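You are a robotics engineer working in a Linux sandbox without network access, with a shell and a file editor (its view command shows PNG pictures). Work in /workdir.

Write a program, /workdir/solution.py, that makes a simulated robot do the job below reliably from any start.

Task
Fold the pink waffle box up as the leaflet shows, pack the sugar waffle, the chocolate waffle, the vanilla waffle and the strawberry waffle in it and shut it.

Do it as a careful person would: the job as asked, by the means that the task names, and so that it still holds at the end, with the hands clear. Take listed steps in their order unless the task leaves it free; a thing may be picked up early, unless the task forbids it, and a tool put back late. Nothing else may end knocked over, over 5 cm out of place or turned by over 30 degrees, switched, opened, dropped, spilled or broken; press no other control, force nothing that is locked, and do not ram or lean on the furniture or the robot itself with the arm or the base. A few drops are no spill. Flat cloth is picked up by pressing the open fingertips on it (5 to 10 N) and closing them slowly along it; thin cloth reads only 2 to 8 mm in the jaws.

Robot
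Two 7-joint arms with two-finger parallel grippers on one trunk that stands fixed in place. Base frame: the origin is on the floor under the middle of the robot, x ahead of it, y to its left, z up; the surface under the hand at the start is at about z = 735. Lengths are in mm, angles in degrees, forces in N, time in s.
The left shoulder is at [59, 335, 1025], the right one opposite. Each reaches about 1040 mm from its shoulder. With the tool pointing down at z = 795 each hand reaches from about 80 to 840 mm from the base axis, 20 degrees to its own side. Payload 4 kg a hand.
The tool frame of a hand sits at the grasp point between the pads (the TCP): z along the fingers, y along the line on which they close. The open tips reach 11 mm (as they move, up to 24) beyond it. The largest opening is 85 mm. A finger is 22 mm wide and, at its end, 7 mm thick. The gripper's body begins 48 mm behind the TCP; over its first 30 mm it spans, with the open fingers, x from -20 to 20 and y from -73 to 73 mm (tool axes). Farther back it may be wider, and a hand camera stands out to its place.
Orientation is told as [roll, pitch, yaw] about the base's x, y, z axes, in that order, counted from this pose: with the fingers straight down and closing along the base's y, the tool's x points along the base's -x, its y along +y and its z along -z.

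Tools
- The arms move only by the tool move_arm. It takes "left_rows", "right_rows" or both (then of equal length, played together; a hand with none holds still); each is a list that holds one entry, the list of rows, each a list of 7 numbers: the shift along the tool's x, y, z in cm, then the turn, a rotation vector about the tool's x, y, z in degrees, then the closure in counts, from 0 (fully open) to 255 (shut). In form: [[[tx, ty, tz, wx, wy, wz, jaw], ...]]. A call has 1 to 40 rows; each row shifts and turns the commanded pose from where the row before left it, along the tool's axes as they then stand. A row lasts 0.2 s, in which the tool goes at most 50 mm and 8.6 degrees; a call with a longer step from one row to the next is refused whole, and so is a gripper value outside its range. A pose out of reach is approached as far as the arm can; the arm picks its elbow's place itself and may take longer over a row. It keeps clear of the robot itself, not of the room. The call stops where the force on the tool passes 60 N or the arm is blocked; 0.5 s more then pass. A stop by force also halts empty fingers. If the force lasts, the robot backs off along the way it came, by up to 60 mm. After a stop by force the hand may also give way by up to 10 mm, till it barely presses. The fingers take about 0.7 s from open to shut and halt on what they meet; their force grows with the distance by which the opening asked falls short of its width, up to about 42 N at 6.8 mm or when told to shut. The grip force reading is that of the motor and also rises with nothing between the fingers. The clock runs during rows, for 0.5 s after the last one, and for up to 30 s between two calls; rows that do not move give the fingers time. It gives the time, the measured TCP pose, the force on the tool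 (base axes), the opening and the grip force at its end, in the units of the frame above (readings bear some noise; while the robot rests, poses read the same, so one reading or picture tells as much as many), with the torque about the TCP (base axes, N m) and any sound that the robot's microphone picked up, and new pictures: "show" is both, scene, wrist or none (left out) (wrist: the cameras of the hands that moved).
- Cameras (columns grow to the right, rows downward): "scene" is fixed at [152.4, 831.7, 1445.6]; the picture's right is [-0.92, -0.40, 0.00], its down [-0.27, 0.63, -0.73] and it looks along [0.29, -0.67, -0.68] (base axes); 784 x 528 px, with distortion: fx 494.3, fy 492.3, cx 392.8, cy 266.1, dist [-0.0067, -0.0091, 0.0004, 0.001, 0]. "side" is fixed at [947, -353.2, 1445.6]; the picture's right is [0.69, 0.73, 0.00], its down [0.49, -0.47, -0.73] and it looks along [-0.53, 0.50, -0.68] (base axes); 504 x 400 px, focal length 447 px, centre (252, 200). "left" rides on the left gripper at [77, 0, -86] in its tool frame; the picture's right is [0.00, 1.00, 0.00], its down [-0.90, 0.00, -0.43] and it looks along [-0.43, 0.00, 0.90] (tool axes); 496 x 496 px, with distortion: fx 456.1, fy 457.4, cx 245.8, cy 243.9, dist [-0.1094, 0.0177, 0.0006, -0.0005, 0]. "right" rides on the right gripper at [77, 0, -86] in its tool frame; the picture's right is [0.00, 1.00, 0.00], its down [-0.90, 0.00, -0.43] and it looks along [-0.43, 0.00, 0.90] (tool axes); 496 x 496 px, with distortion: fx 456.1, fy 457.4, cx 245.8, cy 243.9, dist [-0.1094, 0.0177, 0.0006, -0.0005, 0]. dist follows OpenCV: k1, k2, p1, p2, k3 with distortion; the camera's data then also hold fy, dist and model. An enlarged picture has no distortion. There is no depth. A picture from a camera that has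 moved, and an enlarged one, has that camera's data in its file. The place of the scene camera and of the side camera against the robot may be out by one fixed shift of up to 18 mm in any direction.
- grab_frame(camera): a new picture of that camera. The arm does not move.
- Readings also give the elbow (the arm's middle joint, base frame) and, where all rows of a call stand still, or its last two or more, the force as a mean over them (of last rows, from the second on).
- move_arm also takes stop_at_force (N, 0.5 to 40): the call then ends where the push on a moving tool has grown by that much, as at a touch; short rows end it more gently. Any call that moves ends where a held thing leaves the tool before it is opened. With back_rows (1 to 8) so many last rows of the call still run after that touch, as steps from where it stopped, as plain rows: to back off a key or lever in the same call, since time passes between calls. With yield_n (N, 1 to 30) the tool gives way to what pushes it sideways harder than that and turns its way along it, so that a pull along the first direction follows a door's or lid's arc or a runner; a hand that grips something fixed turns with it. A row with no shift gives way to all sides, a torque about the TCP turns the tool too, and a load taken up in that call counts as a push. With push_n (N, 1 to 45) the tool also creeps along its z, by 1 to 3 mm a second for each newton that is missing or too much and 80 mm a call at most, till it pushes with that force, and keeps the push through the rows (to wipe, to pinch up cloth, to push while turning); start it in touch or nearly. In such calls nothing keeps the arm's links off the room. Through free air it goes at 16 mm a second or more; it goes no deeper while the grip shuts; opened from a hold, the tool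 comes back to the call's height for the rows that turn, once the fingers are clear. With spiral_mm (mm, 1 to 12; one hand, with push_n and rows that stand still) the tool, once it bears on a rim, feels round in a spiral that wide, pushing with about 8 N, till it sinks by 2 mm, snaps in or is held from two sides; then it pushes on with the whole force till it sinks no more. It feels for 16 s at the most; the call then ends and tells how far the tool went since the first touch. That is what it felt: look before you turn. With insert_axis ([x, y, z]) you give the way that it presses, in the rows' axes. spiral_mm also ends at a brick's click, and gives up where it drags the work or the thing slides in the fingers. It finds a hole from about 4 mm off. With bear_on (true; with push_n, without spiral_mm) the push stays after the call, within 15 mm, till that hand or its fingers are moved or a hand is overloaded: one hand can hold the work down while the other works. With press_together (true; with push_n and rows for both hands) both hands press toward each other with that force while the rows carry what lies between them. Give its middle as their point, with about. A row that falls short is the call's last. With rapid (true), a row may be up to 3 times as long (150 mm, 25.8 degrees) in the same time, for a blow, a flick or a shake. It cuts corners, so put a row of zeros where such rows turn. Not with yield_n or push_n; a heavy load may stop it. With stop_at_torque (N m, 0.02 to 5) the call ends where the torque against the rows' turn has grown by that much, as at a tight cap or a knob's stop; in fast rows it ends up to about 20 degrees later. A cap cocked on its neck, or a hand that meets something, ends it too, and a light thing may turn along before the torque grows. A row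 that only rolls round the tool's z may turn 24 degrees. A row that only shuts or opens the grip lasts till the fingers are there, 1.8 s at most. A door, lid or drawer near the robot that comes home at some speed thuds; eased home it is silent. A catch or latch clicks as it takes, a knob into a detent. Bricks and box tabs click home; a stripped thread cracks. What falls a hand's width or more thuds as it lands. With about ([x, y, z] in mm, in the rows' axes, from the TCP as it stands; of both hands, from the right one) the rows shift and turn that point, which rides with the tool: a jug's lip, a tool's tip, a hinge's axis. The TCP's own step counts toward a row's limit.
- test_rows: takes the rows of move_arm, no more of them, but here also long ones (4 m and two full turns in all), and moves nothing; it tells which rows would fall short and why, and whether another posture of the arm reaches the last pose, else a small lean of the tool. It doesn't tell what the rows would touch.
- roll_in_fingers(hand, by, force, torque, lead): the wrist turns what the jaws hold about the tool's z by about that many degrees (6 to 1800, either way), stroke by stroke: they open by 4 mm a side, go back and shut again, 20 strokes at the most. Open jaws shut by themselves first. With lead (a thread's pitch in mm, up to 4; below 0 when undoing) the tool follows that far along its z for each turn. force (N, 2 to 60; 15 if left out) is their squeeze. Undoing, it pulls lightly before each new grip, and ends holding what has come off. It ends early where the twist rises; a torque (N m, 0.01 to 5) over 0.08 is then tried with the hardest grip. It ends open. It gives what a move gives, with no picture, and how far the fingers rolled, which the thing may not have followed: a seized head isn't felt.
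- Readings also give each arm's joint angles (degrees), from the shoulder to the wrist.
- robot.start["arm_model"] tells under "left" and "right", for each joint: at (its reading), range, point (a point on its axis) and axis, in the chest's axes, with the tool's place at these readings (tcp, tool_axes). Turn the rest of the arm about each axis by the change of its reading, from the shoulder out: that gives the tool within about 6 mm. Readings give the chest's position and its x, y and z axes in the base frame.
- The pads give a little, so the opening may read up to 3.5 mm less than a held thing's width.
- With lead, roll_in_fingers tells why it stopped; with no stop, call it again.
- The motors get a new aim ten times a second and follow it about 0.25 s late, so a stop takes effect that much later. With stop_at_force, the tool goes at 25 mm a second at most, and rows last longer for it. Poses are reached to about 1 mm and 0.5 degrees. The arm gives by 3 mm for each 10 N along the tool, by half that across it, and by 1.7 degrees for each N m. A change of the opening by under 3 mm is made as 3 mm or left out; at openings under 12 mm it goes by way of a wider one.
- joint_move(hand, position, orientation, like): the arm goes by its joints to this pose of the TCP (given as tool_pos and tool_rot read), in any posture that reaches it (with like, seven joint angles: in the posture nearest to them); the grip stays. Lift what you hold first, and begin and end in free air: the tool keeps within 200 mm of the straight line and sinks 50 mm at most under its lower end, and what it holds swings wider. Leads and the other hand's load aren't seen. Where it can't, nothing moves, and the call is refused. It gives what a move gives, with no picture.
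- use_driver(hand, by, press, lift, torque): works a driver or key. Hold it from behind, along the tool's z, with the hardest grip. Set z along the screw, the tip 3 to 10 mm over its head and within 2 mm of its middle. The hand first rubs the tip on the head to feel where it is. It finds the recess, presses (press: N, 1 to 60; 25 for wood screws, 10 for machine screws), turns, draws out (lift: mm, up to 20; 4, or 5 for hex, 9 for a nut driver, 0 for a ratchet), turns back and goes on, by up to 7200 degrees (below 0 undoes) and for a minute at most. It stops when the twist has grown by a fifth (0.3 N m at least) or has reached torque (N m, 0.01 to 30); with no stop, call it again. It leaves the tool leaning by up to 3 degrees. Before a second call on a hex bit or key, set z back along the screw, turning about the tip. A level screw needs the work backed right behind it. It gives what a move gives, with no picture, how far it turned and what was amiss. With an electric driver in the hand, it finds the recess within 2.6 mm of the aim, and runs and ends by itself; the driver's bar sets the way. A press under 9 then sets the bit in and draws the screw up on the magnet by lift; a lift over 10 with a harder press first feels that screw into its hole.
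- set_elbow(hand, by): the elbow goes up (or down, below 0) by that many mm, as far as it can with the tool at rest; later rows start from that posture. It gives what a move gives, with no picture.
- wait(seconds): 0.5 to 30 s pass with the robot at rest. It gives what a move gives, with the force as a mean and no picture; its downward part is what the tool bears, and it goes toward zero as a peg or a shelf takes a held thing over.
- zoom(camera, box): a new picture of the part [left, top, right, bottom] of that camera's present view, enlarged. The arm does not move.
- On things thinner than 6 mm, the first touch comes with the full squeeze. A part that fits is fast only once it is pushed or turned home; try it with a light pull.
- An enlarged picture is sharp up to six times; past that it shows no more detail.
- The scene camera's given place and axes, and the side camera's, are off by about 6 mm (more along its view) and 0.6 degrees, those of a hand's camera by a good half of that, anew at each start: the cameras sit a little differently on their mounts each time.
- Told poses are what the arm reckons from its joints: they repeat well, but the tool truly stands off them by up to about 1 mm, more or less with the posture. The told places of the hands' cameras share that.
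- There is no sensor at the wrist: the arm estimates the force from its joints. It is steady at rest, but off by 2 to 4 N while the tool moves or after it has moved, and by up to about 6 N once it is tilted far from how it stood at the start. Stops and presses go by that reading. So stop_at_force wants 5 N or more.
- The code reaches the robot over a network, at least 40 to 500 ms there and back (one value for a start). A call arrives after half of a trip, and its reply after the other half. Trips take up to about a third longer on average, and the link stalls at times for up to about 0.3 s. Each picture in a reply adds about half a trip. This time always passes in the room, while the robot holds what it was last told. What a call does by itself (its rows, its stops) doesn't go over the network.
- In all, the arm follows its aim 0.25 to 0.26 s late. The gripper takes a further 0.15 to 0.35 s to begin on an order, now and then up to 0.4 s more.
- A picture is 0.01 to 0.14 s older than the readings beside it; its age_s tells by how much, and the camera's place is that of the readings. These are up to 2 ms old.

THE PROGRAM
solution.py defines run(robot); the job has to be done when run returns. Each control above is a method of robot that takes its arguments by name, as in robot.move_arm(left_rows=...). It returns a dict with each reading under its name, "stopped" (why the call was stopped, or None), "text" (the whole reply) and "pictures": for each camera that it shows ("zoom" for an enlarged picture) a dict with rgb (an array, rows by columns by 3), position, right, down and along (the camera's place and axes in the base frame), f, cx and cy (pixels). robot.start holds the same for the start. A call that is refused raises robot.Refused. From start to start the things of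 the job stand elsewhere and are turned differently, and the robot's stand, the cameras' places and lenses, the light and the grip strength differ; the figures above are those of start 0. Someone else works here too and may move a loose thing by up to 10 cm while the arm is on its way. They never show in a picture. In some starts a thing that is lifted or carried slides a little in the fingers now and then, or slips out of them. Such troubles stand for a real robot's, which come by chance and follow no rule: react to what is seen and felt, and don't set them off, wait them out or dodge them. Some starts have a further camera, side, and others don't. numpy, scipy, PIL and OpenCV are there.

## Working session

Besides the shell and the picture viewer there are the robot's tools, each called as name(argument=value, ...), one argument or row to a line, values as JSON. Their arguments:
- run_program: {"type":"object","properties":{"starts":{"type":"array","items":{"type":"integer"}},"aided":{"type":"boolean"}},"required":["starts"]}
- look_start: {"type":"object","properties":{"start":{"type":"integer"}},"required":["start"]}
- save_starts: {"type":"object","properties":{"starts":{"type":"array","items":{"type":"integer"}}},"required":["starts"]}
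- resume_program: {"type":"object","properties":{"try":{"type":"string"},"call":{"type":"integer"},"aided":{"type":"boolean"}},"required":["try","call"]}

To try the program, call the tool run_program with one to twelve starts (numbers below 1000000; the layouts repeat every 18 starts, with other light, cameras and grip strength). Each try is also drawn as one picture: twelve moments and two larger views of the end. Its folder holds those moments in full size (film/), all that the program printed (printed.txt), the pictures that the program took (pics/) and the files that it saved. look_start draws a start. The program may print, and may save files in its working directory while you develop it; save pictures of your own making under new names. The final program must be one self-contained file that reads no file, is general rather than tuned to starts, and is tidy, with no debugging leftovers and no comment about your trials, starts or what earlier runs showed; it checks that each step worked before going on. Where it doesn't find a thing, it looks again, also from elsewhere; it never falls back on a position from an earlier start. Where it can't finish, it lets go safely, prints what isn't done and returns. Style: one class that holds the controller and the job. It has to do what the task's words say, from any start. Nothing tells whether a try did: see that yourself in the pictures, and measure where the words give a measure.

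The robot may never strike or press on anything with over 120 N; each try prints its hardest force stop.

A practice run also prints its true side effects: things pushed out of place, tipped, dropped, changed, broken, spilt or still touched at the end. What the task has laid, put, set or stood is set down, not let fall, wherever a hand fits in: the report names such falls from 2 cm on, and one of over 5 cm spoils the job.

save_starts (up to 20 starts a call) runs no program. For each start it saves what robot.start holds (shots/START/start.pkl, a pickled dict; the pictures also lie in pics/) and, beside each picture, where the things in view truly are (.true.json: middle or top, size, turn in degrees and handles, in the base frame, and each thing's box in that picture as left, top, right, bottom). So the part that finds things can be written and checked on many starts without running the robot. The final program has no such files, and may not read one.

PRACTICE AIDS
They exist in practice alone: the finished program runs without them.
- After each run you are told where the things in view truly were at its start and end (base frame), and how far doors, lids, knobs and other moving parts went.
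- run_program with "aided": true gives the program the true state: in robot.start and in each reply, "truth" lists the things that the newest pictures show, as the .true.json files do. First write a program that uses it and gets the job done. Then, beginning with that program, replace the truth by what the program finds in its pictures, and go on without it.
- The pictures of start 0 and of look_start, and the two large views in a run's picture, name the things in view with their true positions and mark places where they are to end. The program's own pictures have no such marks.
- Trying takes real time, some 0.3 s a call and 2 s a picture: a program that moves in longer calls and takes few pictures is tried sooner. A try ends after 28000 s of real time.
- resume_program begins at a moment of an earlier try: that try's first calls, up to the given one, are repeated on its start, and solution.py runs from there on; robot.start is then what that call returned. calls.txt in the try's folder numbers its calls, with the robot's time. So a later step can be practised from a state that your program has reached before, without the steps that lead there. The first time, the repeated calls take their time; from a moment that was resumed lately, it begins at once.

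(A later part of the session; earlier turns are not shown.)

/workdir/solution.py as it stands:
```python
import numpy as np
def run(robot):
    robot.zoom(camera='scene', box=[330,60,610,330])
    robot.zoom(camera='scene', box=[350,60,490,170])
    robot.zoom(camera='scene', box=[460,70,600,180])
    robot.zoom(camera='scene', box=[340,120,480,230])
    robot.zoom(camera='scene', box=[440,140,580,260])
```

View /workdir/runs/002_start8/pics/001_zoom.png

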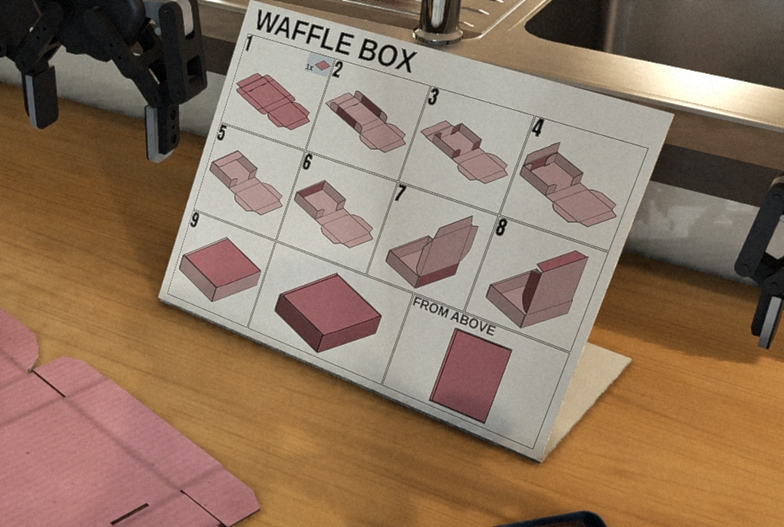

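View /workdir/runs/002_start8/pics/002_zoom.png

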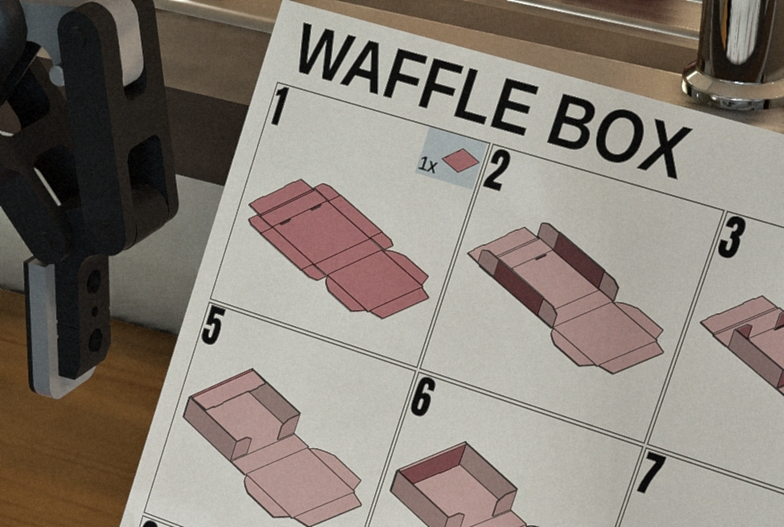

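View /workdir/runs/002_start8/pics/003_zoom.png

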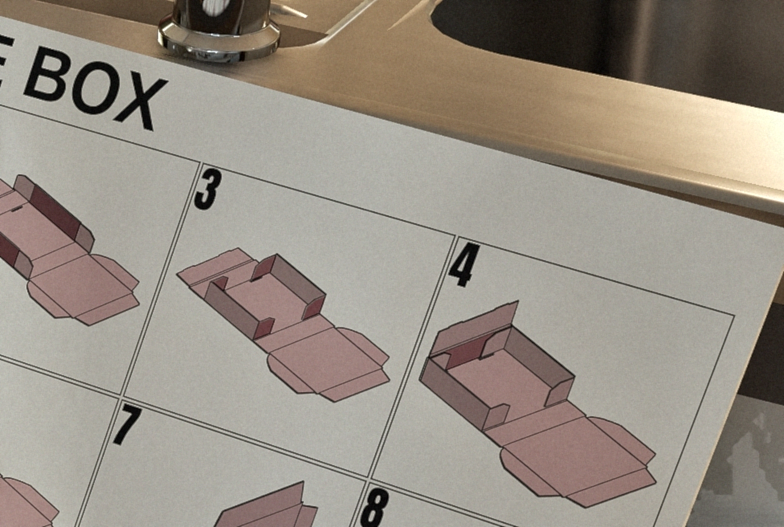

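```bash
cd /workdir; cat > lib.py <<'EOF'
import numpy as np, cv2
from scipy.spatial.transform import Rotation as Rot
R0 = np.diag([-1., 1., -1.])
def rpy(r, p, y): return Rot.from_euler('xyz', [r, p, y], degrees=True).as_matrix() @ R0
def to_rpy(R): return Rot.from_matrix(R @ R0).as_euler('xyz', degrees=True)
class Dev:
    def __init__(s, robot):
        s.robot = robot; s.last = robot.start
        s.jaw = {h: int(round(255*(1-min(85,robot.start[h+'_width'])/85))) for h in ('left','right')}
        s.truth = {}
        s.note(robot.start)
    def note(s, r):
        if 'left_tool_pos' in r: s.last = r
        t = r.get('truth')
        if t:
            if isinstance(t, dict): t = t.get('things', t)
            for x in t: s.truth[x['name'].replace('pink waffle box ','')] = x
        return r
    def pose(s, h): return np.array(s.last[h+'_tool_pos'], float), rpy(*s.last[h+'_tool_rot'])
    def rows(s, h, way, mm=40., deg=7.):
        p, R = s.pose(h); out = []
        for w in way:
            q, Q = np.array(w[0], float), w[1]
            if len(w) > 2: s.jaw[h] = w[2]
            rv = Rot.from_matrix(R.T @ Q).as_rotvec()
            n = int(max(1, np.ceil(np.linalg.norm(q-p)/mm), np.ceil(np.degrees(np.linalg.norm(rv))/deg)))
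            for i in range(n):
                Ri = R @ Rot.from_rotvec(rv*i/n).as_matrix()
                out.append([*(Ri.T @ (q-p)/n/10), *np.degrees(rv/n), s.jaw[h]])
            p, R = q, Q
        return [[float(v) for v in r] for r in out]
    def go(s, h, way, mm=40., deg=7., **kw):
        rows = s.rows(h, way, mm, deg)
        for i in range(0, len(rows), 40):
            k = dict(kw)
            if i+40 < len(rows): k.pop('show', None)
            r = s.note(s.robot.move_arm(**{h+'_rows': [rows[i:i+40]]}, **k))
            if r['stopped']: print('stopped', r['stopped']); break
        return r
EOF
cat > exp.py <<'EOF'
def run(robot):
    d = Dev(robot)
    print(robot.start['truth'] if 'truth' in robot.start else None)
    b = d.truth['pink waffle box']; c = np.array(b['centre']); yaw = b['yaw']
    Rb = Rot.from_euler('z', yaw, degrees=True).as_matrix()
    R = Rb @ rpy(0, 25.5, 0)
    cam = np.array([77, 0, -86.])
    for loc in ([0, 60, 520], [0, -80, 330], [0, 200, 330]):
        p = c + Rb @ np.array(loc) - R @ cam
        r = d.go('left', [(p, R, 0)], show='wrist')
        print(p, to_rpy(R)); print(r['text'])
        print(r['pictures']['left']['along'])
        if loc[2] < 400:
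            for box in ([0,0,248,248],[248,0,496,248],[0,248,248,496],[248,248,496,496]):
                robot.zoom(camera='left', box=box)
    R = Rb @ rpy(0, -25, 0)
    r = d.go('left', [(c + Rb@np.array([40, -30, 300]), R)], show='both')
    robot.zoom(camera='left', box=[0,0,496,496])
EOF
cat lib.py exp.py > solution.py
```

```text
(no output)
```

run_program(
  starts=[8],
  aided=true,
)

```text
start 8: the program ran to its end; ended at 17 s after 13 calls; force stops 0; side effects: none; picture: runs/003_start8/film.png
truly, at the start (base frame, mm): pink waffle box middle [407.0, 234.0, 736.0], turned -18.0 degrees; sugar waffle middle [494.0, -220.0, 749.0], turned -43.0 degrees; pink waffle box inside top [408.0, 236.0, 737.0], turned -18.0 degrees; chocolate waffle middle [548.0, -166.0, 749.0], turned -48.0 degrees; vanilla waffle middle [413.0, -140.0, 749.0], turned -46.0 degrees; strawberry waffle middle [467.0, -85.0, 749.0], turned -42.0 degrees; waffle tray middle [481.0, -153.0, 741.0], turned -135.0 degrees; pink waffle box front wall middle [373.0, 130.0, 736.0], turned to -0.0 degrees (shut 90.0, open 0.0); pink waffle box right front ear middle [496.0, 87.0, 736.0], turned to -0.0 degrees (shut 90.0, open 0.0); pink waffle box wall top middle [364.0, 104.0, 736.0], turned to -0.0 degrees (shut 90.0, open 0.0); pink waffle box inner wall middle [356.0, 79.0, 736.0], turned to -0.0 degrees (shut 90.0, open 0.0); pink waffle box right side middle [531.0, 193.0, 736.0], turned to 0.0 degrees (shut 90.0, open 0.0); pink waffle box left front ear middle [248.0, 169.0, 736.0], turned to -0.0 degrees (shut 90.0, open 0.0); pink waffle box back wall middle [442.0, 339.0, 736.0], turned to -0.0 degrees (shut 90.0, open 0.0); pink waffle box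 right back ear middle [565.0, 297.0, 736.0], turned to 0.0 degrees (shut 90.0, open 0.0); pink waffle box left side middle [283.0, 275.0, 736.0], turned to 0.0 degrees (shut 90.0, open 0.0)
truly, at the end (base frame, mm): pink waffle box middle [407.0, 234.0, 736.0], turned -18.0 degrees; sugar waffle middle [494.0, -220.0, 749.0], turned -43.0 degrees; pink waffle box inside top [408.0, 236.0, 737.0], turned -18.0 degrees; chocolate waffle middle [548.0, -166.0, 749.0], turned -48.0 degrees; vanilla waffle middle [413.0, -140.0, 749.0], turned -46.0 degrees; strawberry waffle middle [467.0, -85.0, 749.0], turned -42.0 degrees; pink waffle box front wall middle [373.0, 130.0, 736.0], turned to -0.0 degrees (shut 90.0, open 0.0); pink waffle box right side middle [531.0, 193.0, 736.0], turned to 0.0 degrees (shut 90.0, open 0.0); waffle tray middle [481.0, -153.0, 741.0], turned -135.0 degrees; pink waffle box wall top middle [364.0, 104.0, 736.0], turned to -0.0 degrees (shut 90.0, open 0.0); pink waffle box right front ear middle [496.0, 87.0, 736.0], turned to -0.0 degrees (shut 90.0, open 0.0); pink waffle box inner wall middle [356.0, 79.0, 736.0], turned to -0.0 degrees (shut 90.0, open 0.0); pink waffle box back wall middle [442.0, 339.0, 736.0], turned to -0.0 degrees (shut 90.0, open 0.0); pink waffle box right back ear middle [565.0, 297.0, 736.0], turned to 0.0 degrees (shut 90.0, open 0.0); pink waffle box left side middle [283.0, 275.0, 736.0], turned to 0.0 degrees (shut 90.0, open 0.0); pink waffle box left front ear middle [248.0, 169.0, 736.0], turned to -0.0 degrees (shut 90.0, open 0.0)
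truly, parts that move: pink waffle box front wall turns from 90 (shut) to 0 (open) degrees: -0 at the start, -0 to -0 on the way, -0 at the end; pink waffle box right front ear turns from 90 (shut) to 0 (open) degrees: -0 at the start, -0 to -0 on the way, -0 at the end; pink waffle box wall top turns from 90 (shut) to 0 (open) degrees: -0 at the start, -0 to -0 on the way, -0 at the end; pink waffle box inner wall turns from 90 (shut) to 0 (open) degrees: -0 at the start, -0 to -0 on the way, -0 at the end; pink waffle box right side turns from 90 (shut) to 0 (open) degrees: 0 at the start, 0 to 0 on the way, 0 at the end; pink waffle box left front ear turns from 90 (shut) to 0 (open) degrees: -0 at the start, -0 to -0 on the way, -0 at the end; pink waffle box back wall turns from 90 (shut) to 0 (open) degrees: -0 at the start, -0 to -0 on the way, -0 at the end; pink waffle box right back ear turns from 90 (shut) to 0 (open) degrees: 0 at the start, 0 to 0 on the way, 0 at the end
.04]
left_width: 85.3
left_gripper_force: 0.0
left_joint angles: [-1.7, 30.3, -26.1, 56.2, 11.6, 117.4, 175.3]
left_elbow: [269.1, 342.0, 1390.0]
left hand out of reach, approached as far as the arm can: row 5 (row 5: joint 6, 7 at its end (1 is at the shoulder); short by 21.0 mm and 5.0 degrees)
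right_tool_pos: [541.0, -317.5, 1003.9]
right_tool_rot: [0.0, -0.2, 0.0]
right_wrist_force: [0.2, 1.8, -1.2]
right_torque: [-0.16, 0.03, 0.03]
right_width: 85.3
right_gripper_force: 0.1
right_joint angles: [-33.1, 39.2, -64.1, 80.3, 35.2, 81.8, 149.5]
right_elbow: [274.0, -480.0, 1353.9]
left joints allow a turn about the tool's z of: [0.0, -360.0]
chest position: [0.2, 0.1, 1024.8]
chest axes: [[1.0, 0.0, 0.0], [0.0, 1.0, 0.0], [0.0, 0.0, 1.0]]
[ 0.0695 -0.0115 -0.9976]
[413.16430788 147.88011702 955.22831109] [-1.59027734e-15  2.55000000e+01 -1.80000000e+01]
clock: 4.2
left_tool_pos: [413.5, 148.3, 955.7]
left_tool_rot: [0.0, 25.6, -17.8]
left_wrist_force: [-1.1, -1.5, 1.1]
left_torque: [0.3, 0.06, -0.17]
left_width: 85.3
left_gripper_force: 0.1
left_joint angles: [8.8, 38.9, -28.5, 78.5, 9.9, 91.4, 160.3]
left_elbow: [319.9, 296.1, 1354.0]
right_tool_pos: [540.9, -317.6, 1003.9]
right_tool_rot: [0.0, -0.1, 0.0]
right_wrist_force: [-0.4, 3.4, -0.4]
right_torque: [-0.44, -0.05, 0.0]
right_width: 85.3
right_gripper_force: 0.0
right_joint angles: [-33.1, 39.2, -64.1, 80.3, 35.2, 81.8, 149.5]
right_elbow: [274.0, -480.0, 1353.9]
left joints allow a turn about the tool's z of: [60.0, -360.0]
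chest position: [0.2, 0.1, 1024.8]
chest axes: [[1.0, -0.0001, 0.0], [0.0001, 1.0, 0.0], [0.0, 0.0, 1.0]]
[-0.0028  0.0015 -1.    ]
[499.6890663  414.17594158 955.22831109] [-1.59027734e-15  2.55000000e+01 -1.80000000e+01]
clock: 9.9
left_tool_pos: [500.8, 411.9, 955.8]
left_tool_rot: [-0.2, 25.6, -18.4]
left_wrist_force: [-0.9, -1.7, 0.3]
left_torque: [0.08, 0.18, -0.38]
left_width: 85.3
left_gripper_force: 0.0
left_joint angles: [-28.8, 52.0, -55.9, 68.3, 39.4, 105.0, 175.6]
left_elbow: [344.0, 494.8, 1287.9]
right_tool_pos: [540.8, -317.9, 1003.7]
right_tool_rot: [0.0, -0.1, 0.0]
right_wrist_force: [-0.8, 1.4, 0.0]
right_torque: [-0.19, -0.12, 0.1]
right_width: 85.3
right_gripper_force: 0.0
right_joint angles: [-33.1, 39.2, -64.1, 80.3, 35.2, 81.8, 149.5]
right_elbow: [274.0, -481.0, 1353.9]
left joints allow a turn about the tool's z of: [10.0, -360.0]
chest position: [0.2, 0.1, 1024.8]
chest axes: [[1.0, 0.0, 0.0], [0.0, 1.0, 0.0], [0.0, 0.0, 1.0]]
[-0.003  -0.0023 -1.    ]
```

```bash
cd /workdir; ls runs/003_start8/pics | grep png; cat runs/003_start8/calls.txt; head -c 3000 runs/003_start8/printed.txt | tail -c 1200; grep -n "out of reach\|stopped" runs/003_start8/printed.txt
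```

```text
000_left.png
000_right.png
000_scene.png
000_side.png
001_left.png
002_left.png
003_zoom.png
004_zoom.png
006_zoom.png
007_zoom.png
008_left.png
009_zoom.png
011_zoom.png
012_zoom.png
013_zoom.png
014_left.png
014_scene.png
015_zoom.png
1 1.8 s move_arm
2 4.2 s move_arm
3 4.8 s zoom
4 5.3 s zoom
5 6.0 s zoom
6 6.6 s zoom
7 9.9 s move_arm
8 10.4 s zoom
9 11.1 s zoom
10 11.8 s zoom
11 12.4 s zoom
12 15.9 s move_arm
13 16.8 s zoom
, 0.0]}, {'name': 'pink waffle box right side', 'centre': [531.0, 193.0, 736.0], 'moves': 'turns', 'axis': [-0.31, -0.95, 0.0], 'pivot': [508.0, 201.0, 736.0], 'now': 0.0, 'shut_open': [90.0, 0.0]}, {'name': 'pink waffle box left front ear', 'centre': [248.0, 169.0, 736.0], 'handles': [[251.0, 144.0, 736.0]], 'moves': 'turns', 'axis': [-0.95, 0.31, 0.0], 'pivot': [257.0, 197.0, 736.0], 'now': -0.0, 'shut_open': [90.0, 0.0]}, {'name': 'pink waffle box back wall', 'centre': [442.0, 339.0, 736.0], 'moves': 'turns', 'axis': [0.95, -0.31, 0.0], 'pivot': [434.0, 315.0, 736.0], 'now': -0.0, 'shut_open': [90.0, 0.0]}, {'name': 'pink waffle box right back ear', 'centre': [565.0, 297.0, 736.0], 'handles': [[568.0, 317.0, 736.0]], 'moves': 'turns', 'axis': [0.95, -0.31, 0.0], 'pivot': [558.0, 271.0, 736.0], 'now': 0.0, 'shut_open': [90.0, 0.0]}, {'name': 'pink waffle box left side', 'centre': [283.0, 275.0, 736.0], 'moves': 'turns', 'axis': [0.31, 0.95, 0.0], 'pivot': [306.0, 267.0, 736.0], 'now': 0.0, 'shut_open': [90.0, 0.0]}]
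[ 456.42668709  281.0280293  1145.22831109] [-1.59027734e-15  2.55000000e+01 -1.80000000e+01]
clock: 1.8
left_tool_pos: [452.8, 262.6, 1135.5]
left_tool_rot: [0.5, 2112:left hand out of reach, approached as far as the arm can: row 5 (row 5: joint 6, 7 at its end (1 is at the shoulder); short by 21.0 mm and 5.0 degrees)
```

View /workdir/runs/003_start8/film.png

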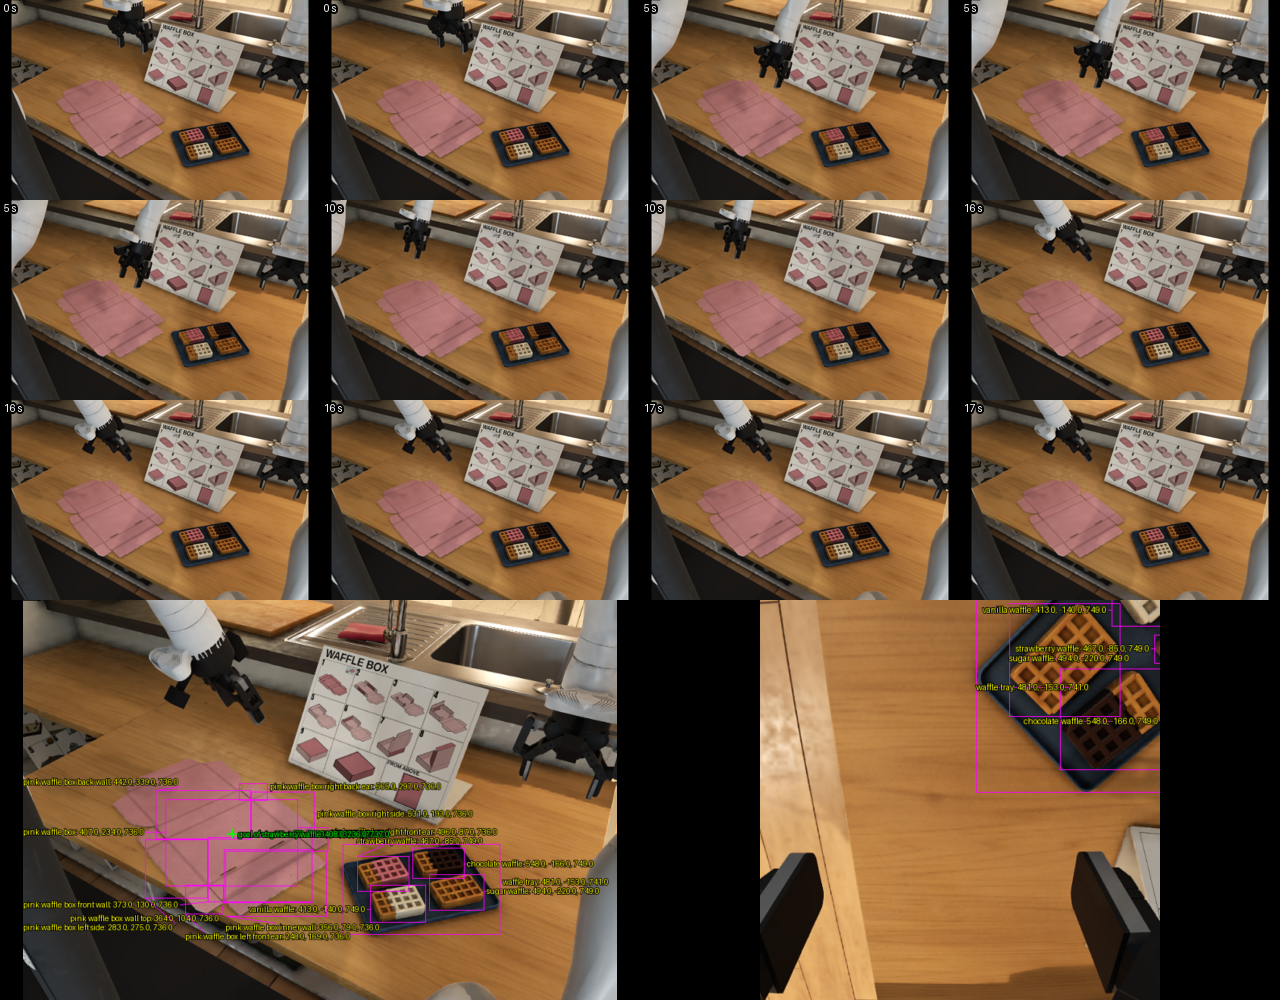

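```bash
cd /workdir; cat > rect.py <<'EOF'
import json, numpy as np, cv2
from scipy.spatial.transform import Rotation as Rot
def load(p):
    c = json.load(open(p+'.json')); c['rgb'] = cv2.imread(p+'.png')[:, :, ::-1].copy(); return c
def project(c, P):
    P = np.asarray(P, float) - np.array(c['position'])
    z = P @ np.array(c['along']); x = P @ np.array(c['right'])/z; y = P @ np.array(c['down'])/z
    d = c.get('dist')
    if d is not None:
        r2 = x*x+y*y; k = 1+d[0]*r2+d[1]*r2*r2+d[4]*r2**3
        x, y = x*k+2*d[2]*x*y+d[3]*(r2+2*x*x), y*k+d[2]*(r2+2*y*y)+2*d[3]*x*y
    return np.stack([c['f']*x+c['cx'], c.get('fy', c['f'])*y+c['cy']], -1)
def ortho(c, cen, yaw, xr, yr, s=3, z=737):
    # image: columns = box y, rows = box x
    Y, X = np.meshgrid(np.arange(yr[0], yr[1], 1/s), np.arange(xr[0], xr[1], 1/s))
    a = np.radians(yaw)
    P = np.stack([cen[0]+X*np.cos(a)-Y*np.sin(a), cen[1]+X*np.sin(a)+Y*np.cos(a), 0*X+z], -1)
    uv = project(c, P).astype(np.float32)
    return cv2.remap(c['rgb'], uv[..., 0], uv[..., 1], cv2.INTER_LINEAR)
def grid(im, xr, yr, s, step=20):
    im = im.copy()
    for x in range(int(np.ceil(xr[0]/step))*step, int(xr[1]), step):
        r = int(round((x-xr[0])*s)); cv2.putText(im, str(x), (0, r), 0, .4, (255,255,0), 1)
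        for y in range(int(np.ceil(yr[0]/step))*step, int(yr[1]), step):
            cc = int(round((y-yr[0])*s)); cv2.drawMarker(im, (cc, r), (0,255,255), cv2.MARKER_CROSS, 5, 1)
    for y in range(int(np.ceil(yr[0]/step))*step, int(yr[1]), step):
        cv2.putText(im, str(y), (int(round((y-yr[0])*s)), 10), 0, .4, (255,255,0), 1)
    return im
EOF
python3 -c "
from rect import *
import glob
xr=(-170,170); yr=(-200,380); s=3
out=None
for n in ['001_left','008_left','002_left','003_zoom','004_zoom','006_zoom','007_zoom','009_zoom','011_zoom','012_zoom','013_zoom']:
    c=load('runs/003_start8/pics/'+n)
    o=ortho(c,(407,234),-18.3,xr,yr,s)
    if n=='001_left': cv2.imwrite('view/o1.png',grid(o,xr,yr,s)[:,:,::-1])
    if out is None: out=o
    else:
        m=cv2.erode((o.sum(2)>0).astype(np.uint8),np.ones((7,7)))>0
        m&=o[...,0]>90
        out[m]=o[m]
cv2.imwrite('view/o.png',grid(out,xr,yr,s)[:,:,::-1])
"
```

```text
(no output)
```

View /workdir/view/o.png

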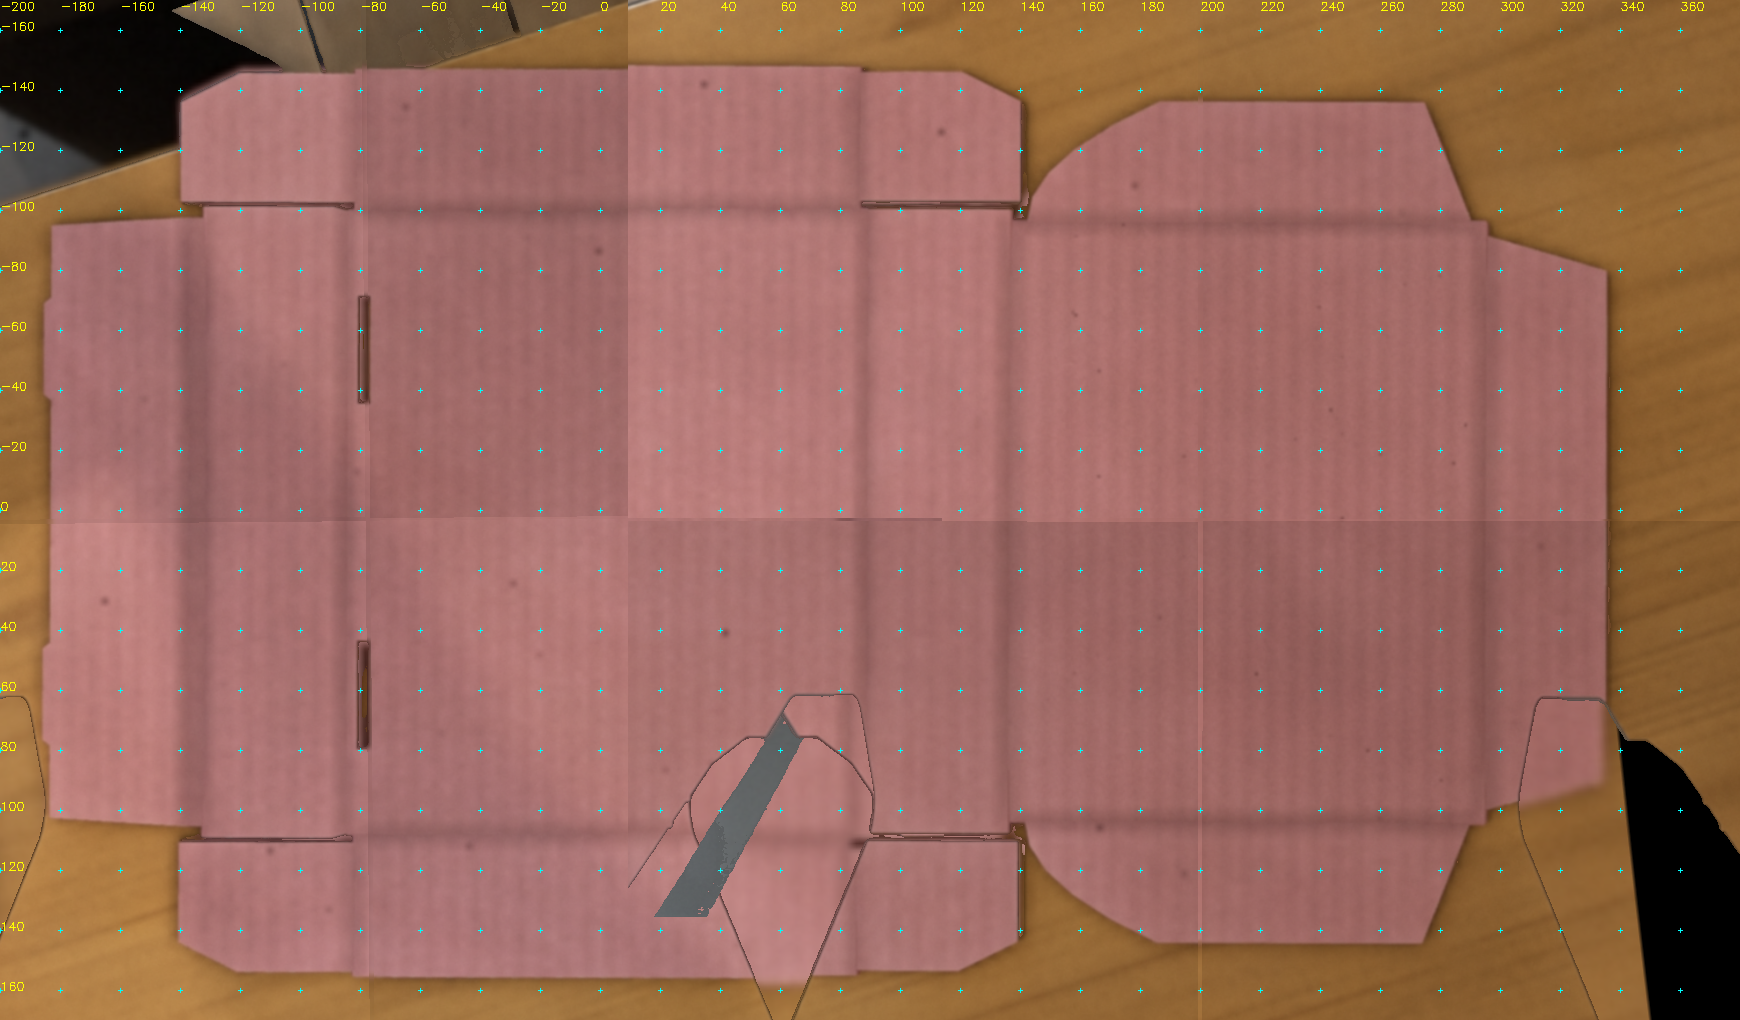

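```bash
cd /workdir; python3 -c "
import json,pickle,glob, numpy as np, collections
D=collections.defaultdict(list)
for i in range(18):
    T={}
    for f in glob.glob(f'shots/{i}/pics/*.true.json'):
        for t in json.load(open(f))['things']: T[t['name']]=t
    b=T['pink waffle box']; c=np.array(b['centre'])
    # yaw from many points
    a=np.radians(b['yaw'])
    if 'pink waffle box inner wall' in T and 'pink waffle box back wall' in T:
        v=np.array(T['pink waffle box back wall']['centre'])-np.array(T['pink waffle box inner wall']['centre']); a=np.arctan2(v[1],v[0])-np.pi/2
    R=np.array([[np.cos(a),-np.sin(a),0],[np.sin(a),np.cos(a),0],[0,0,1]])
    for n,t in T.items():
        if 'pivot' in t:
            D[n].append(np.r_[R.T@(np.array(t['pivot'])-c),R.T@(np.array(t['centre'])-c),R.T@np.array(t['axis'])])
    if 'waffle box leaflet' in T: 
        t=T['waffle box leaflet']; print(i,{k:v for k,v in t.items() if k not in('box','name')})
np.set_printoptions(precision=1,suppress=True,linewidth=200)
for n,v in D.items(): print(n,len(v),np.mean(v,0))
s=pickle.load(open('shots/3/start.pkl','rb')); print(s['arm_model']['left'])
"
python3 -c "
from PIL import Image
W=Image.new('RGB',(1280,496)); W.paste(Image.open('/workdir/runs/003_start8/pics/014_scene.png').crop((0,0,784,496)),(0,0)); W.paste(Image.open('/workdir/runs/003_start8/pics/014_left.png'),(784,0)); W.save('/workdir/view/a.png')"
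```

```text
1 {'centre': [738.0, 118.0, 868.0], 'size': [420.0, 193.0, 265.0], 'yaw': -92.0, 'tilt': 0, 'foot_top_z': [735.0, 1000.0]}
2 {'centre': [783.0, 182.0, 868.0], 'size': [420.0, 193.0, 265.0], 'yaw': -90.0, 'tilt': 0, 'foot_top_z': [735.0, 1000.0]}
3 {'centre': [792.0, 295.0, 868.0], 'size': [420.0, 193.0, 265.0], 'yaw': -91.0, 'tilt': 0, 'foot_top_z': [735.0, 1000.0]}
5 {'centre': [739.0, 102.0, 868.0], 'size': [420.0, 193.0, 265.0], 'yaw': -87.0, 'tilt': 0, 'foot_top_z': [735.0, 1000.0]}
7 {'centre': [795.0, 197.0, 868.0], 'size': [420.0, 193.0, 265.0], 'yaw': -77.0, 'tilt': 0, 'foot_top_z': [735.0, 1000.0]}
9 {'centre': [736.0, 289.0, 868.0], 'size': [420.0, 193.0, 265.0], 'yaw': -95.0, 'tilt': 0, 'foot_top_z': [735.0, 1000.0]}
11 {'centre': [731.0, -22.0, 868.0], 'size': [420.0, 193.0, 265.0], 'yaw': -93.0, 'tilt': 0, 'foot_top_z': [735.0, 1000.0]}
12 {'centre': [794.0, 257.0, 868.0], 'size': [420.0, 193.0, 265.0], 'yaw': -83.0, 'tilt': 0, 'foot_top_z': [735.0, 1000.0]}
13 {'centre': [786.0, 79.0, 868.0], 'size': [420.0, 193.0, 265.0], 'yaw': -86.0, 'tilt': 0, 'foot_top_z': [735.0, 1000.0]}
17 {'centre': [735.0, 184.0, 868.0], 'size': [420.0, 193.0, 265.0], 'yaw': -79.0, 'tilt': 0, 'foot_top_z': [735.0, 1000.0]}
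pink waffle box right side 18 [106.3  -0.    0.  130.7   0.1   0.    0.   -1.    0. ]
pink waffle box back wall 18 [ -0.   85.5   0.    0.  110.    0.    1.    0.    0. ]
pink waffle box right back ear 16 [131.2  82.8   0.  130.2 109.5   0.    1.    0.    0. ]
pink waffle box front wall 18 [   0.1  -85.6    0.     0.1 -109.9    0.    -1.    -0.     0. ]
pink waffle box right front ear 18 [ 131.2  -82.6    0.   130.5 -111.7    0.    -1.    -0.     0. ]
pink waffle box wall top 17 [   0.1 -134.     0.     0.1 -137.     0.    -1.    -0.     0. ]
pink waffle box left side 14 [-106.3   -0.1    0.  -130.5    0.1    0.    -0.     1.     0. ]
pink waffle box lid 4 [ -0.1 134.1   0.   -0.3 215.7   0.    1.   -0.    0. ]
pink waffle box inner wall 15 [  -0.1 -139.7    0.     0.  -163.6    0.    -1.    -0.     0. ]
pink waffle box right lid wing 4 [102.  215.9   0.  121.  218.9   0.    0.   -1.    0. ]
pink waffle box left front ear 7 [-131.   -82.7    0.  -130.3 -111.7    0.    -1.    -0.     0. ]
pink waffle box left back ear 5 [-131.4   82.6    0.  -130.4  109.1    0.     1.     0.     0. ]
{'at': [36.61, 30.92, 67.43, 87.18, -28.73, 80.93, -147.54], 'range': [[-175.0, 175.0], [-126.0, 126.0], [-175.0, 175.0], [2.0, 145.0], [-175.0, 175.0], [-117.0, 117.0], [-175.0, 175.0]], 'point': [[60.0, 330.0, -128.4], [63.2, 334.3, 0.0], [153.8, 275.0, 180.5], [243.1, 205.5, 358.0], [419.6, 310.9, 322.7], [508.1, 366.8, 306.3], [508.6, 366.8, 138.8]], 'axis': [[0.0, 0.0, -1.0], [0.5964, 0.8027, 0.0], [0.4124, -0.3064, 0.8579], [-0.407, 0.7805, 0.4744], [0.8343, 0.5292, -0.1548], [-0.5357, 0.8444, -0.0005], [0.0026, 0.0011, -1.0]], 'slides': [False, False, False, False, False, False, False], 'tcp': [509.0, 366.9, -3.2], 'tool_axes': [[-1.0, 0.0012, -0.0026], [0.0012, 1.0, 0.0011], [0.0026,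 0.0011, -1.0]]}
```

View /workdir/view/a.png

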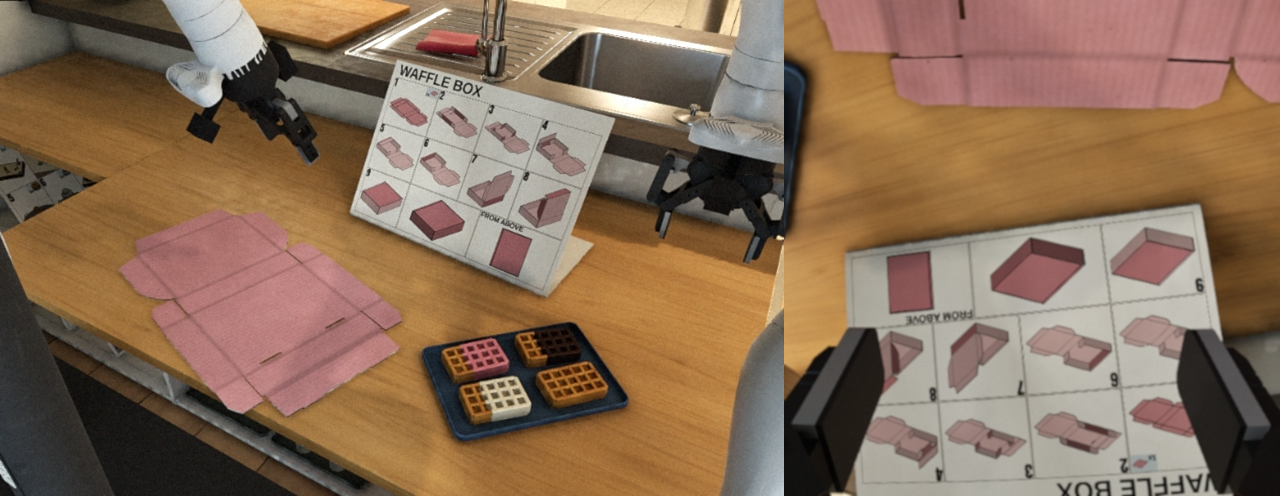

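```bash
cd /workdir; cat > lib.py <<'EOF'
import numpy as np, cv2
from scipy.spatial.transform import Rotation as Rot
np.set_printoptions(precision=1, suppress=True, linewidth=200)
R0 = np.diag([-1., 1., -1.])
def rpy(r, p, y): return Rot.from_euler('xyz', [r, p, y], degrees=True).as_matrix() @ R0
def to_rpy(R): return Rot.from_matrix(R @ R0).as_euler('xyz', degrees=True)
def rot(ax, a): return Rot.from_euler(ax, a, degrees=True).as_matrix()
class Dev:
    def __init__(s, robot):
        s.robot = robot; s.last = robot.start
        s.jaw = {h: (255 if robot.start[h+'_width'] < 3 else int(round(255*(1-min(85,robot.start[h+'_width'])/85)))) for h in ('left','right')}
        s.truth = {}; s.fresh = {}
        s.cmd = {h: s.pose(h) for h in ('left','right')}
        s.note(robot.start); s.frame()
    def note(s, r):
        if 'left_tool_pos' in r: s.last = r
        t = r.get('truth')
        if t:
            s.fresh = {x['name'].replace('pink waffle box ',''): x for x in t}
            s.truth.update(s.fresh)
        return r
    def frame(s):
        if 'pink waffle box' not in s.truth: return
        b = s.truth['pink waffle box']; s.c = np.array([*b['centre'][:2], 735.]); s.yaw = b['yaw']; s.Rb = rot('z', s.yaw)
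    def B(s, x, y, z): return s.c + s.Rb @ np.array([x, y, z], float)
    def O(s, r=0, p=0, y=0): return s.Rb @ rot('x', r) @ rot('y', p) @ rot('z', y) @ R0
    def angles(s, tag=''):
        b = s.fresh.get('pink waffle box')
        print(tag, 'BOX', b and (b['centre'], b['yaw'], b['tilt']), {k: v['now'] for k, v in s.fresh.items() if 'now' in v})
    def look(s, tag='', cam='scene'):
        s.note(s.robot.grab_frame(camera=cam)); s.angles(tag)
    def pose(s, h): return np.array(s.last[h+'_tool_pos'], float), rpy(*s.last[h+'_tool_rot'])
    def say(s, h, tag=''):
        p, R = s.pose(h); r = s.last
        print(f"[{r['clock']:.1f}] {tag} {h} p_box", s.Rb.T@(p-s.c), 'cmd-p', s.Rb.T@(s.cmd[h][0]-p), 'rpy', to_rpy(s.Rb.T@R), 'F', s.Rb.T@np.array(r[h+'_wrist_force']), 'w', r[h+'_width'], 'g', r[h+'_gripper_force'], 'q', r[h+'_joint angles'], r['stopped'] or '')
        for l in r['text'].split('\n'):
            k = l.split(':')[0]
            if k not in r and 'allow a turn' not in l: print('     >', l[:300])
    def rows(s, h, way, mm=40., deg=7.):
        p, R = s.cmd[h]; out = []
        for w in way:
            q = p if w[0] is None else np.array(w[0], float); Q = R if w[1] is None else w[1]
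            if len(w) > 2: s.jaw[h] = w[2]
            rv = Rot.from_matrix(R.T @ Q).as_rotvec()
            n = int(max(1, np.ceil(np.linalg.norm(q-p)/mm), np.ceil(np.degrees(np.linalg.norm(rv))/deg)))
            for i in range(n):
                Ri = R @ Rot.from_rotvec(rv*i/n).as_matrix()
                out.append([*(Ri.T @ (q-p)/n/10), *np.degrees(rv/n), s.jaw[h]])
            p, R = q, Q
        s.cmd[h] = (p, R)
        return [[float(v) for v in r] for r in out]
    def sync(s, h): s.cmd[h] = s.pose(h)
    def go(s, h, way, mm=40., deg=7., tag='', **kw):
        rows = s.rows(h, way, mm, deg)
        for i in range(0, len(rows), 40):
            k = dict(kw)
            if i+40 < len(rows): k.pop('show', None)
            r = s.note(s.robot.move_arm(**{h+'_rows': [rows[i:i+40]]}, **k))
            if r['stopped']: break
        s.say(h, tag)
        if r['stopped'] or 'out of reach' in r['text'] or 'push_n' in kw: s.sync(h)
        if kw.get('show'): s.angles(tag)
        return r
EOF
cat > exp.py <<'EOF'
def run(robot):
    d = Dev(robot); B, O = d.B, d.O
    d.go('left', [(B(170, 50, 150), O(), 255), (B(170, 50, 45), O())], tag='above')
    d.go('right', [(B(-40, -50, 250), O(), 255), (B(-40, -50, 45), O())], tag='above')
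    d.go('right', [(B(-40, -50, 10), O())], mm=3, stop_at_force=6, tag='touch')
    d.go('right', [(None, None)]*3, push_n=15, bear_on=True, tag='press')
    d.go('left', [(B(170, 50, 10), O())], mm=3, stop_at_force=6, tag='touch', show='both')
    d.go('left', [(None, None)]*3, tag='still')
    z = d.pose('left')[0][2]-735
    d.go('left', [(B(170, 50, z+.5), O())], tag='ease')
    d.go('left', [(B(163, 50, z+.5), O())], mm=1, tag='edge', show='scene')
    for a in (10, 20, 40, 60, 90):
        r = 46
        d.go('left', [(B(106.3+r*np.cos(np.radians(a))+11, 50, z+.5+r*np.sin(np.radians(a))*(1 if a<50 else .7)), O())], mm=2, tag=f'a{a}', show='scene')
    d.go('left', [(B(170, 50, z+35), O())], mm=10, tag='back', show='scene')
    d.note(robot.wait(seconds=5)); d.look('later')
EOF
cat lib.py exp.py > solution.py
```

```text
(no output)
```

run_program(
  starts=[1],
  aided=true,
)

```text
start 1: the program ran to its end; ended at 34 s after 16 calls; force stops 0; side effects: waffle box is still touched; picture: runs/004_start1/film.png
truly, at the start (base frame, mm): pink waffle box middle [380.0, 149.0, 736.0], turned -6.0 degrees; sugar waffle middle [392.0, -152.0, 749.0], turned 135.0 degrees; pink waffle box inside top [380.0, 150.0, 737.0], turned -6.0 degrees; chocolate waffle middle [336.0, -204.0, 749.0], turned 130.0 degrees; vanilla waffle middle [470.0, -235.0, 749.0], turned 132.0 degrees; strawberry waffle middle [415.0, -287.0, 749.0], turned 136.0 degrees; pink waffle box right side middle [510.0, 136.0, 736.0], turned to 0.0 degrees (shut 90.0, open 0.0); waffle box leaflet middle [738.0, 118.0, 868.0], turned -92.0 degrees; pink waffle box right front ear middle [498.0, 24.0, 736.0], turned to -0.0 degrees (shut 90.0, open 0.0); pink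 waffle box right back ear middle [521.0, 244.0, 736.0], turned to 0.0 degrees (shut 90.0, open 0.0); pink waffle box front wall middle [368.0, 39.0, 736.0], turned to -0.0 degrees (shut 90.0, open 0.0); pink waffle box wall top middle [366.0, 13.0, 736.0], turned to -0.0 degrees (shut 90.0, open 0.0); pink waffle box back wall middle [391.0, 258.0, 736.0], turned to -0.0 degrees (shut 90.0, open 0.0); pink waffle box inner wall middle [363.0, -14.0, 736.0], turned to -0.0 degrees (shut 90.0, open 0.0); pink waffle box right lid wing middle [523.0, 354.0, 736.0], turned to 0.0 degrees (shut 90.0, open 0.0); waffle tray middle [403.0, -219.0, 741.0], turned 43.0 degrees
truly, at the end (base frame, mm): pink waffle box middle [380.0, 149.0, 736.0], turned -6.0 degrees; sugar waffle middle [392.0, -152.0, 749.0], turned 135.0 degrees; pink waffle box inside top [380.0, 151.0, 737.0], turned -6.0 degrees; chocolate waffle middle [336.0, -204.0, 749.0], turned 130.0 degrees; vanilla waffle middle [470.0, -235.0, 749.0], turned 132.0 degrees; strawberry waffle middle [415.0, -287.0, 749.0], turned 136.0 degrees; pink waffle box front wall middle [369.0, 40.0, 736.0], turned to 0.0 degrees (shut 90.0, open 0.0); pink waffle box right side middle [510.0, 136.0, 736.0], turned to 0.0 degrees (shut 90.0, open 0.0); pink waffle box right back ear middle [521.0, 245.0, 736.0], turned to -0.0 degrees (shut 90.0, open 0.0); pink waffle box wall top middle [366.0, 13.0, 736.0], turned to -0.0 degrees (shut 90.0, open 0.0); pink waffle box left side middle [250.0, 163.0, 736.0], turned to 0.0 degrees (shut 90.0, open 0.0); pink waffle box left front ear middle [239.0, 51.0, 736.0], turned to 0.0 degrees (shut 90.0, open 0.0); pink waffle box inner wall middle [363.0, -14.0, 736.0], turned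 to -0.0 degrees (shut 90.0, open 0.0); pink waffle box back wall middle [391.0, 259.0, 736.0], turned to 0.0 degrees (shut 90.0, open 0.0); pink waffle box right front ear middle [498.0, 25.0, 736.0], turned to -0.0 degrees (shut 90.0, open 0.0); pink waffle box left back ear middle [261.0, 271.0, 736.0], turned to 0.0 degrees (shut 90.0, open 0.0)
truly, parts that move: pink waffle box right side turns from 90 (shut) to 0 (open) degrees: 0 at the start, 0 to 0 on the way, 0 at the end; pink waffle box right front ear turns from 90 (shut) to 0 (open) degrees: -0 at the start, -0 to -0 on the way, -0 at the end; pink waffle box right back ear turns from 90 (shut) to 0 (open) degrees: 0 at the start, 0 to 0 on the way, -0 at the end; pink waffle box front wall turns from 90 (shut) to 0 (open) degrees: -0 at the start, -0 to -0 on the way, 0 at the end; pink waffle box wall top turns from 90 (shut) to 0 (open) degrees: -0 at the start, -0 to -0 on the way, -0 at the end; pink waffle box back wall turns from 90 (shut) to 0 (open) degrees: -0 at the start, -0 to -0 on the way, 0 at the end; pink waffle box inner wall turns from 90 (shut) to 0 (open) degrees: -0 at the start, -0 to -0 on the way, -0 at the end; pink waffle box right lid wing turns from 90 (shut) to 0 (open) degrees: 0 at the start, 0 to 0 on the way, -0 at the end
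r': 0.0, 'front wall': 0.0, 'wall top': -0.0, 'left side': 0.0, 'left front ear': 0.0, 'inner wall': -0.0, 'back wall': 0.0, 'right front ear': -0.0, 'right lid wing': -0.0}
[19.1] a20 left p_box [161.7  50.1  39.6] cmd-p [-1.1 -0.1  0.4] rpy [-0.1  0.   0.1] F [-1.   0.1 -0.9] w 0.0 g 26.6 q [0.7, 49.1, -26.7, 92.4, 28.4, 45.3, 146.2] 
a20 BOX ([380.0, 149.0, 736.0], -6.0, 0) {'right side': 0.0, 'front wall': 0.0, 'right back ear': 0.0, 'wall top': -0.0, 'left side': 0.0, 'left front ear': 0.0, 'inner wall': -0.0, 'back wall': 0.0, 'right front ear': -0.0, 'right lid wing': -0.0}
[21.3] a40 left p_box [153.3  49.8  53.5] cmd-p [-0.8  0.2  0.4] rpy [-0.2 -0.1  0.1] F [-0.5 -0.2 -0.8] w 0.0 g 26.3 q [0.2, 47.1, -27.5, 93.8, 27.9, 46.0, 146.0] 
a40 BOX ([380.0, 149.0, 736.0], -6.0, 0) {'right side': 0.0, 'front wall': 0.0, 'right back ear': 0.0, 'wall top': -0.0, 'left side': 0.0, 'left front ear': 0.0, 'inner wall': -0.0, 'back wall': 0.0, 'right front ear': -0.0, 'right lid wing': -0.0}
[23.4] a60 left p_box [141.8  50.2  51.6] cmd-p [-1.5 -0.2  0.6] rpy [-0.1  0.   0.1] F [ 0.2 -1.6 -0.2] w 0.0 g 26.8 q [0.2, 46.2, -27.4, 96.3, 28.2, 44.4, 145.1] 
a60 BOX ([380.0, 149.0, 736.0], -6.0, 0) {'right side': 0.0, 'front wall': 0.0, 'right back ear': -0.0, 'wall top': -0.0, 'left side': 0.0, 'left front ear': 0.0, 'inner wall': -0.0, 'back wall': 0.0, 'right front ear': -0.0, 'right lid wing': -0.0}
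[26.4] a90 left p_box [118.2  50.   56.9] cmd-p [-0.9 -0.  -0.4] rpy [-0.1 -0.1  0.1] F [ 0.3 -0.4 -1.1] w 0.0 g 26.1 q [-0.1, 43.7, -27.7, 100.9, 28.3, 42.3, 143.5] 
a90 BOX ([380.0, 149.0, 736.0], -6.0, 0) {'right side': 0.0, 'front wall': 0.0, 'right back ear': -0.0, 'wall top': -0.0, 'left side': 0.0, 'left front ear': 0.0, 'inner wall': -0.0, 'back wall': 0.0, 'right front ear': -0.0, 'right lid wing': -0.0}
[28.2] back left p_box [171.1  50.   59.3] cmd-p [-1.1  0.  -0.5] rpy [-0.2  0.   0.1] F [-0.2 -1.  -0.6] w 0.0 g 26.3 q [-0.1, 48.4, -28.5, 89.6, 27.8, 49.2, 147.2] 
back BOX ([380.0, 149.0, 736.0], -6.0, 0) {'front wall': 0.0, 'right side': 0.0, 'right back ear': -0.0, 'wall top': -0.0, 'left side': 0.0, 'left front ear': 0.0, 'inner wall': -0.0, 'back wall': 0.0, 'right front ear': -0.0, 'left back ear': 0.0}
later BOX ([380.0, 149.0, 736.0], -6.0, 0) {'front wall': 0.0, 'right side': 0.0, 'right back ear': -0.0, 'wall top': -0.0, 'left side': 0.0, 'left front ear': 0.0, 'inner wall': -0.0, 'back wall': 0.0, 'right front ear': -0.0, 'left back ear': 0.0}
```

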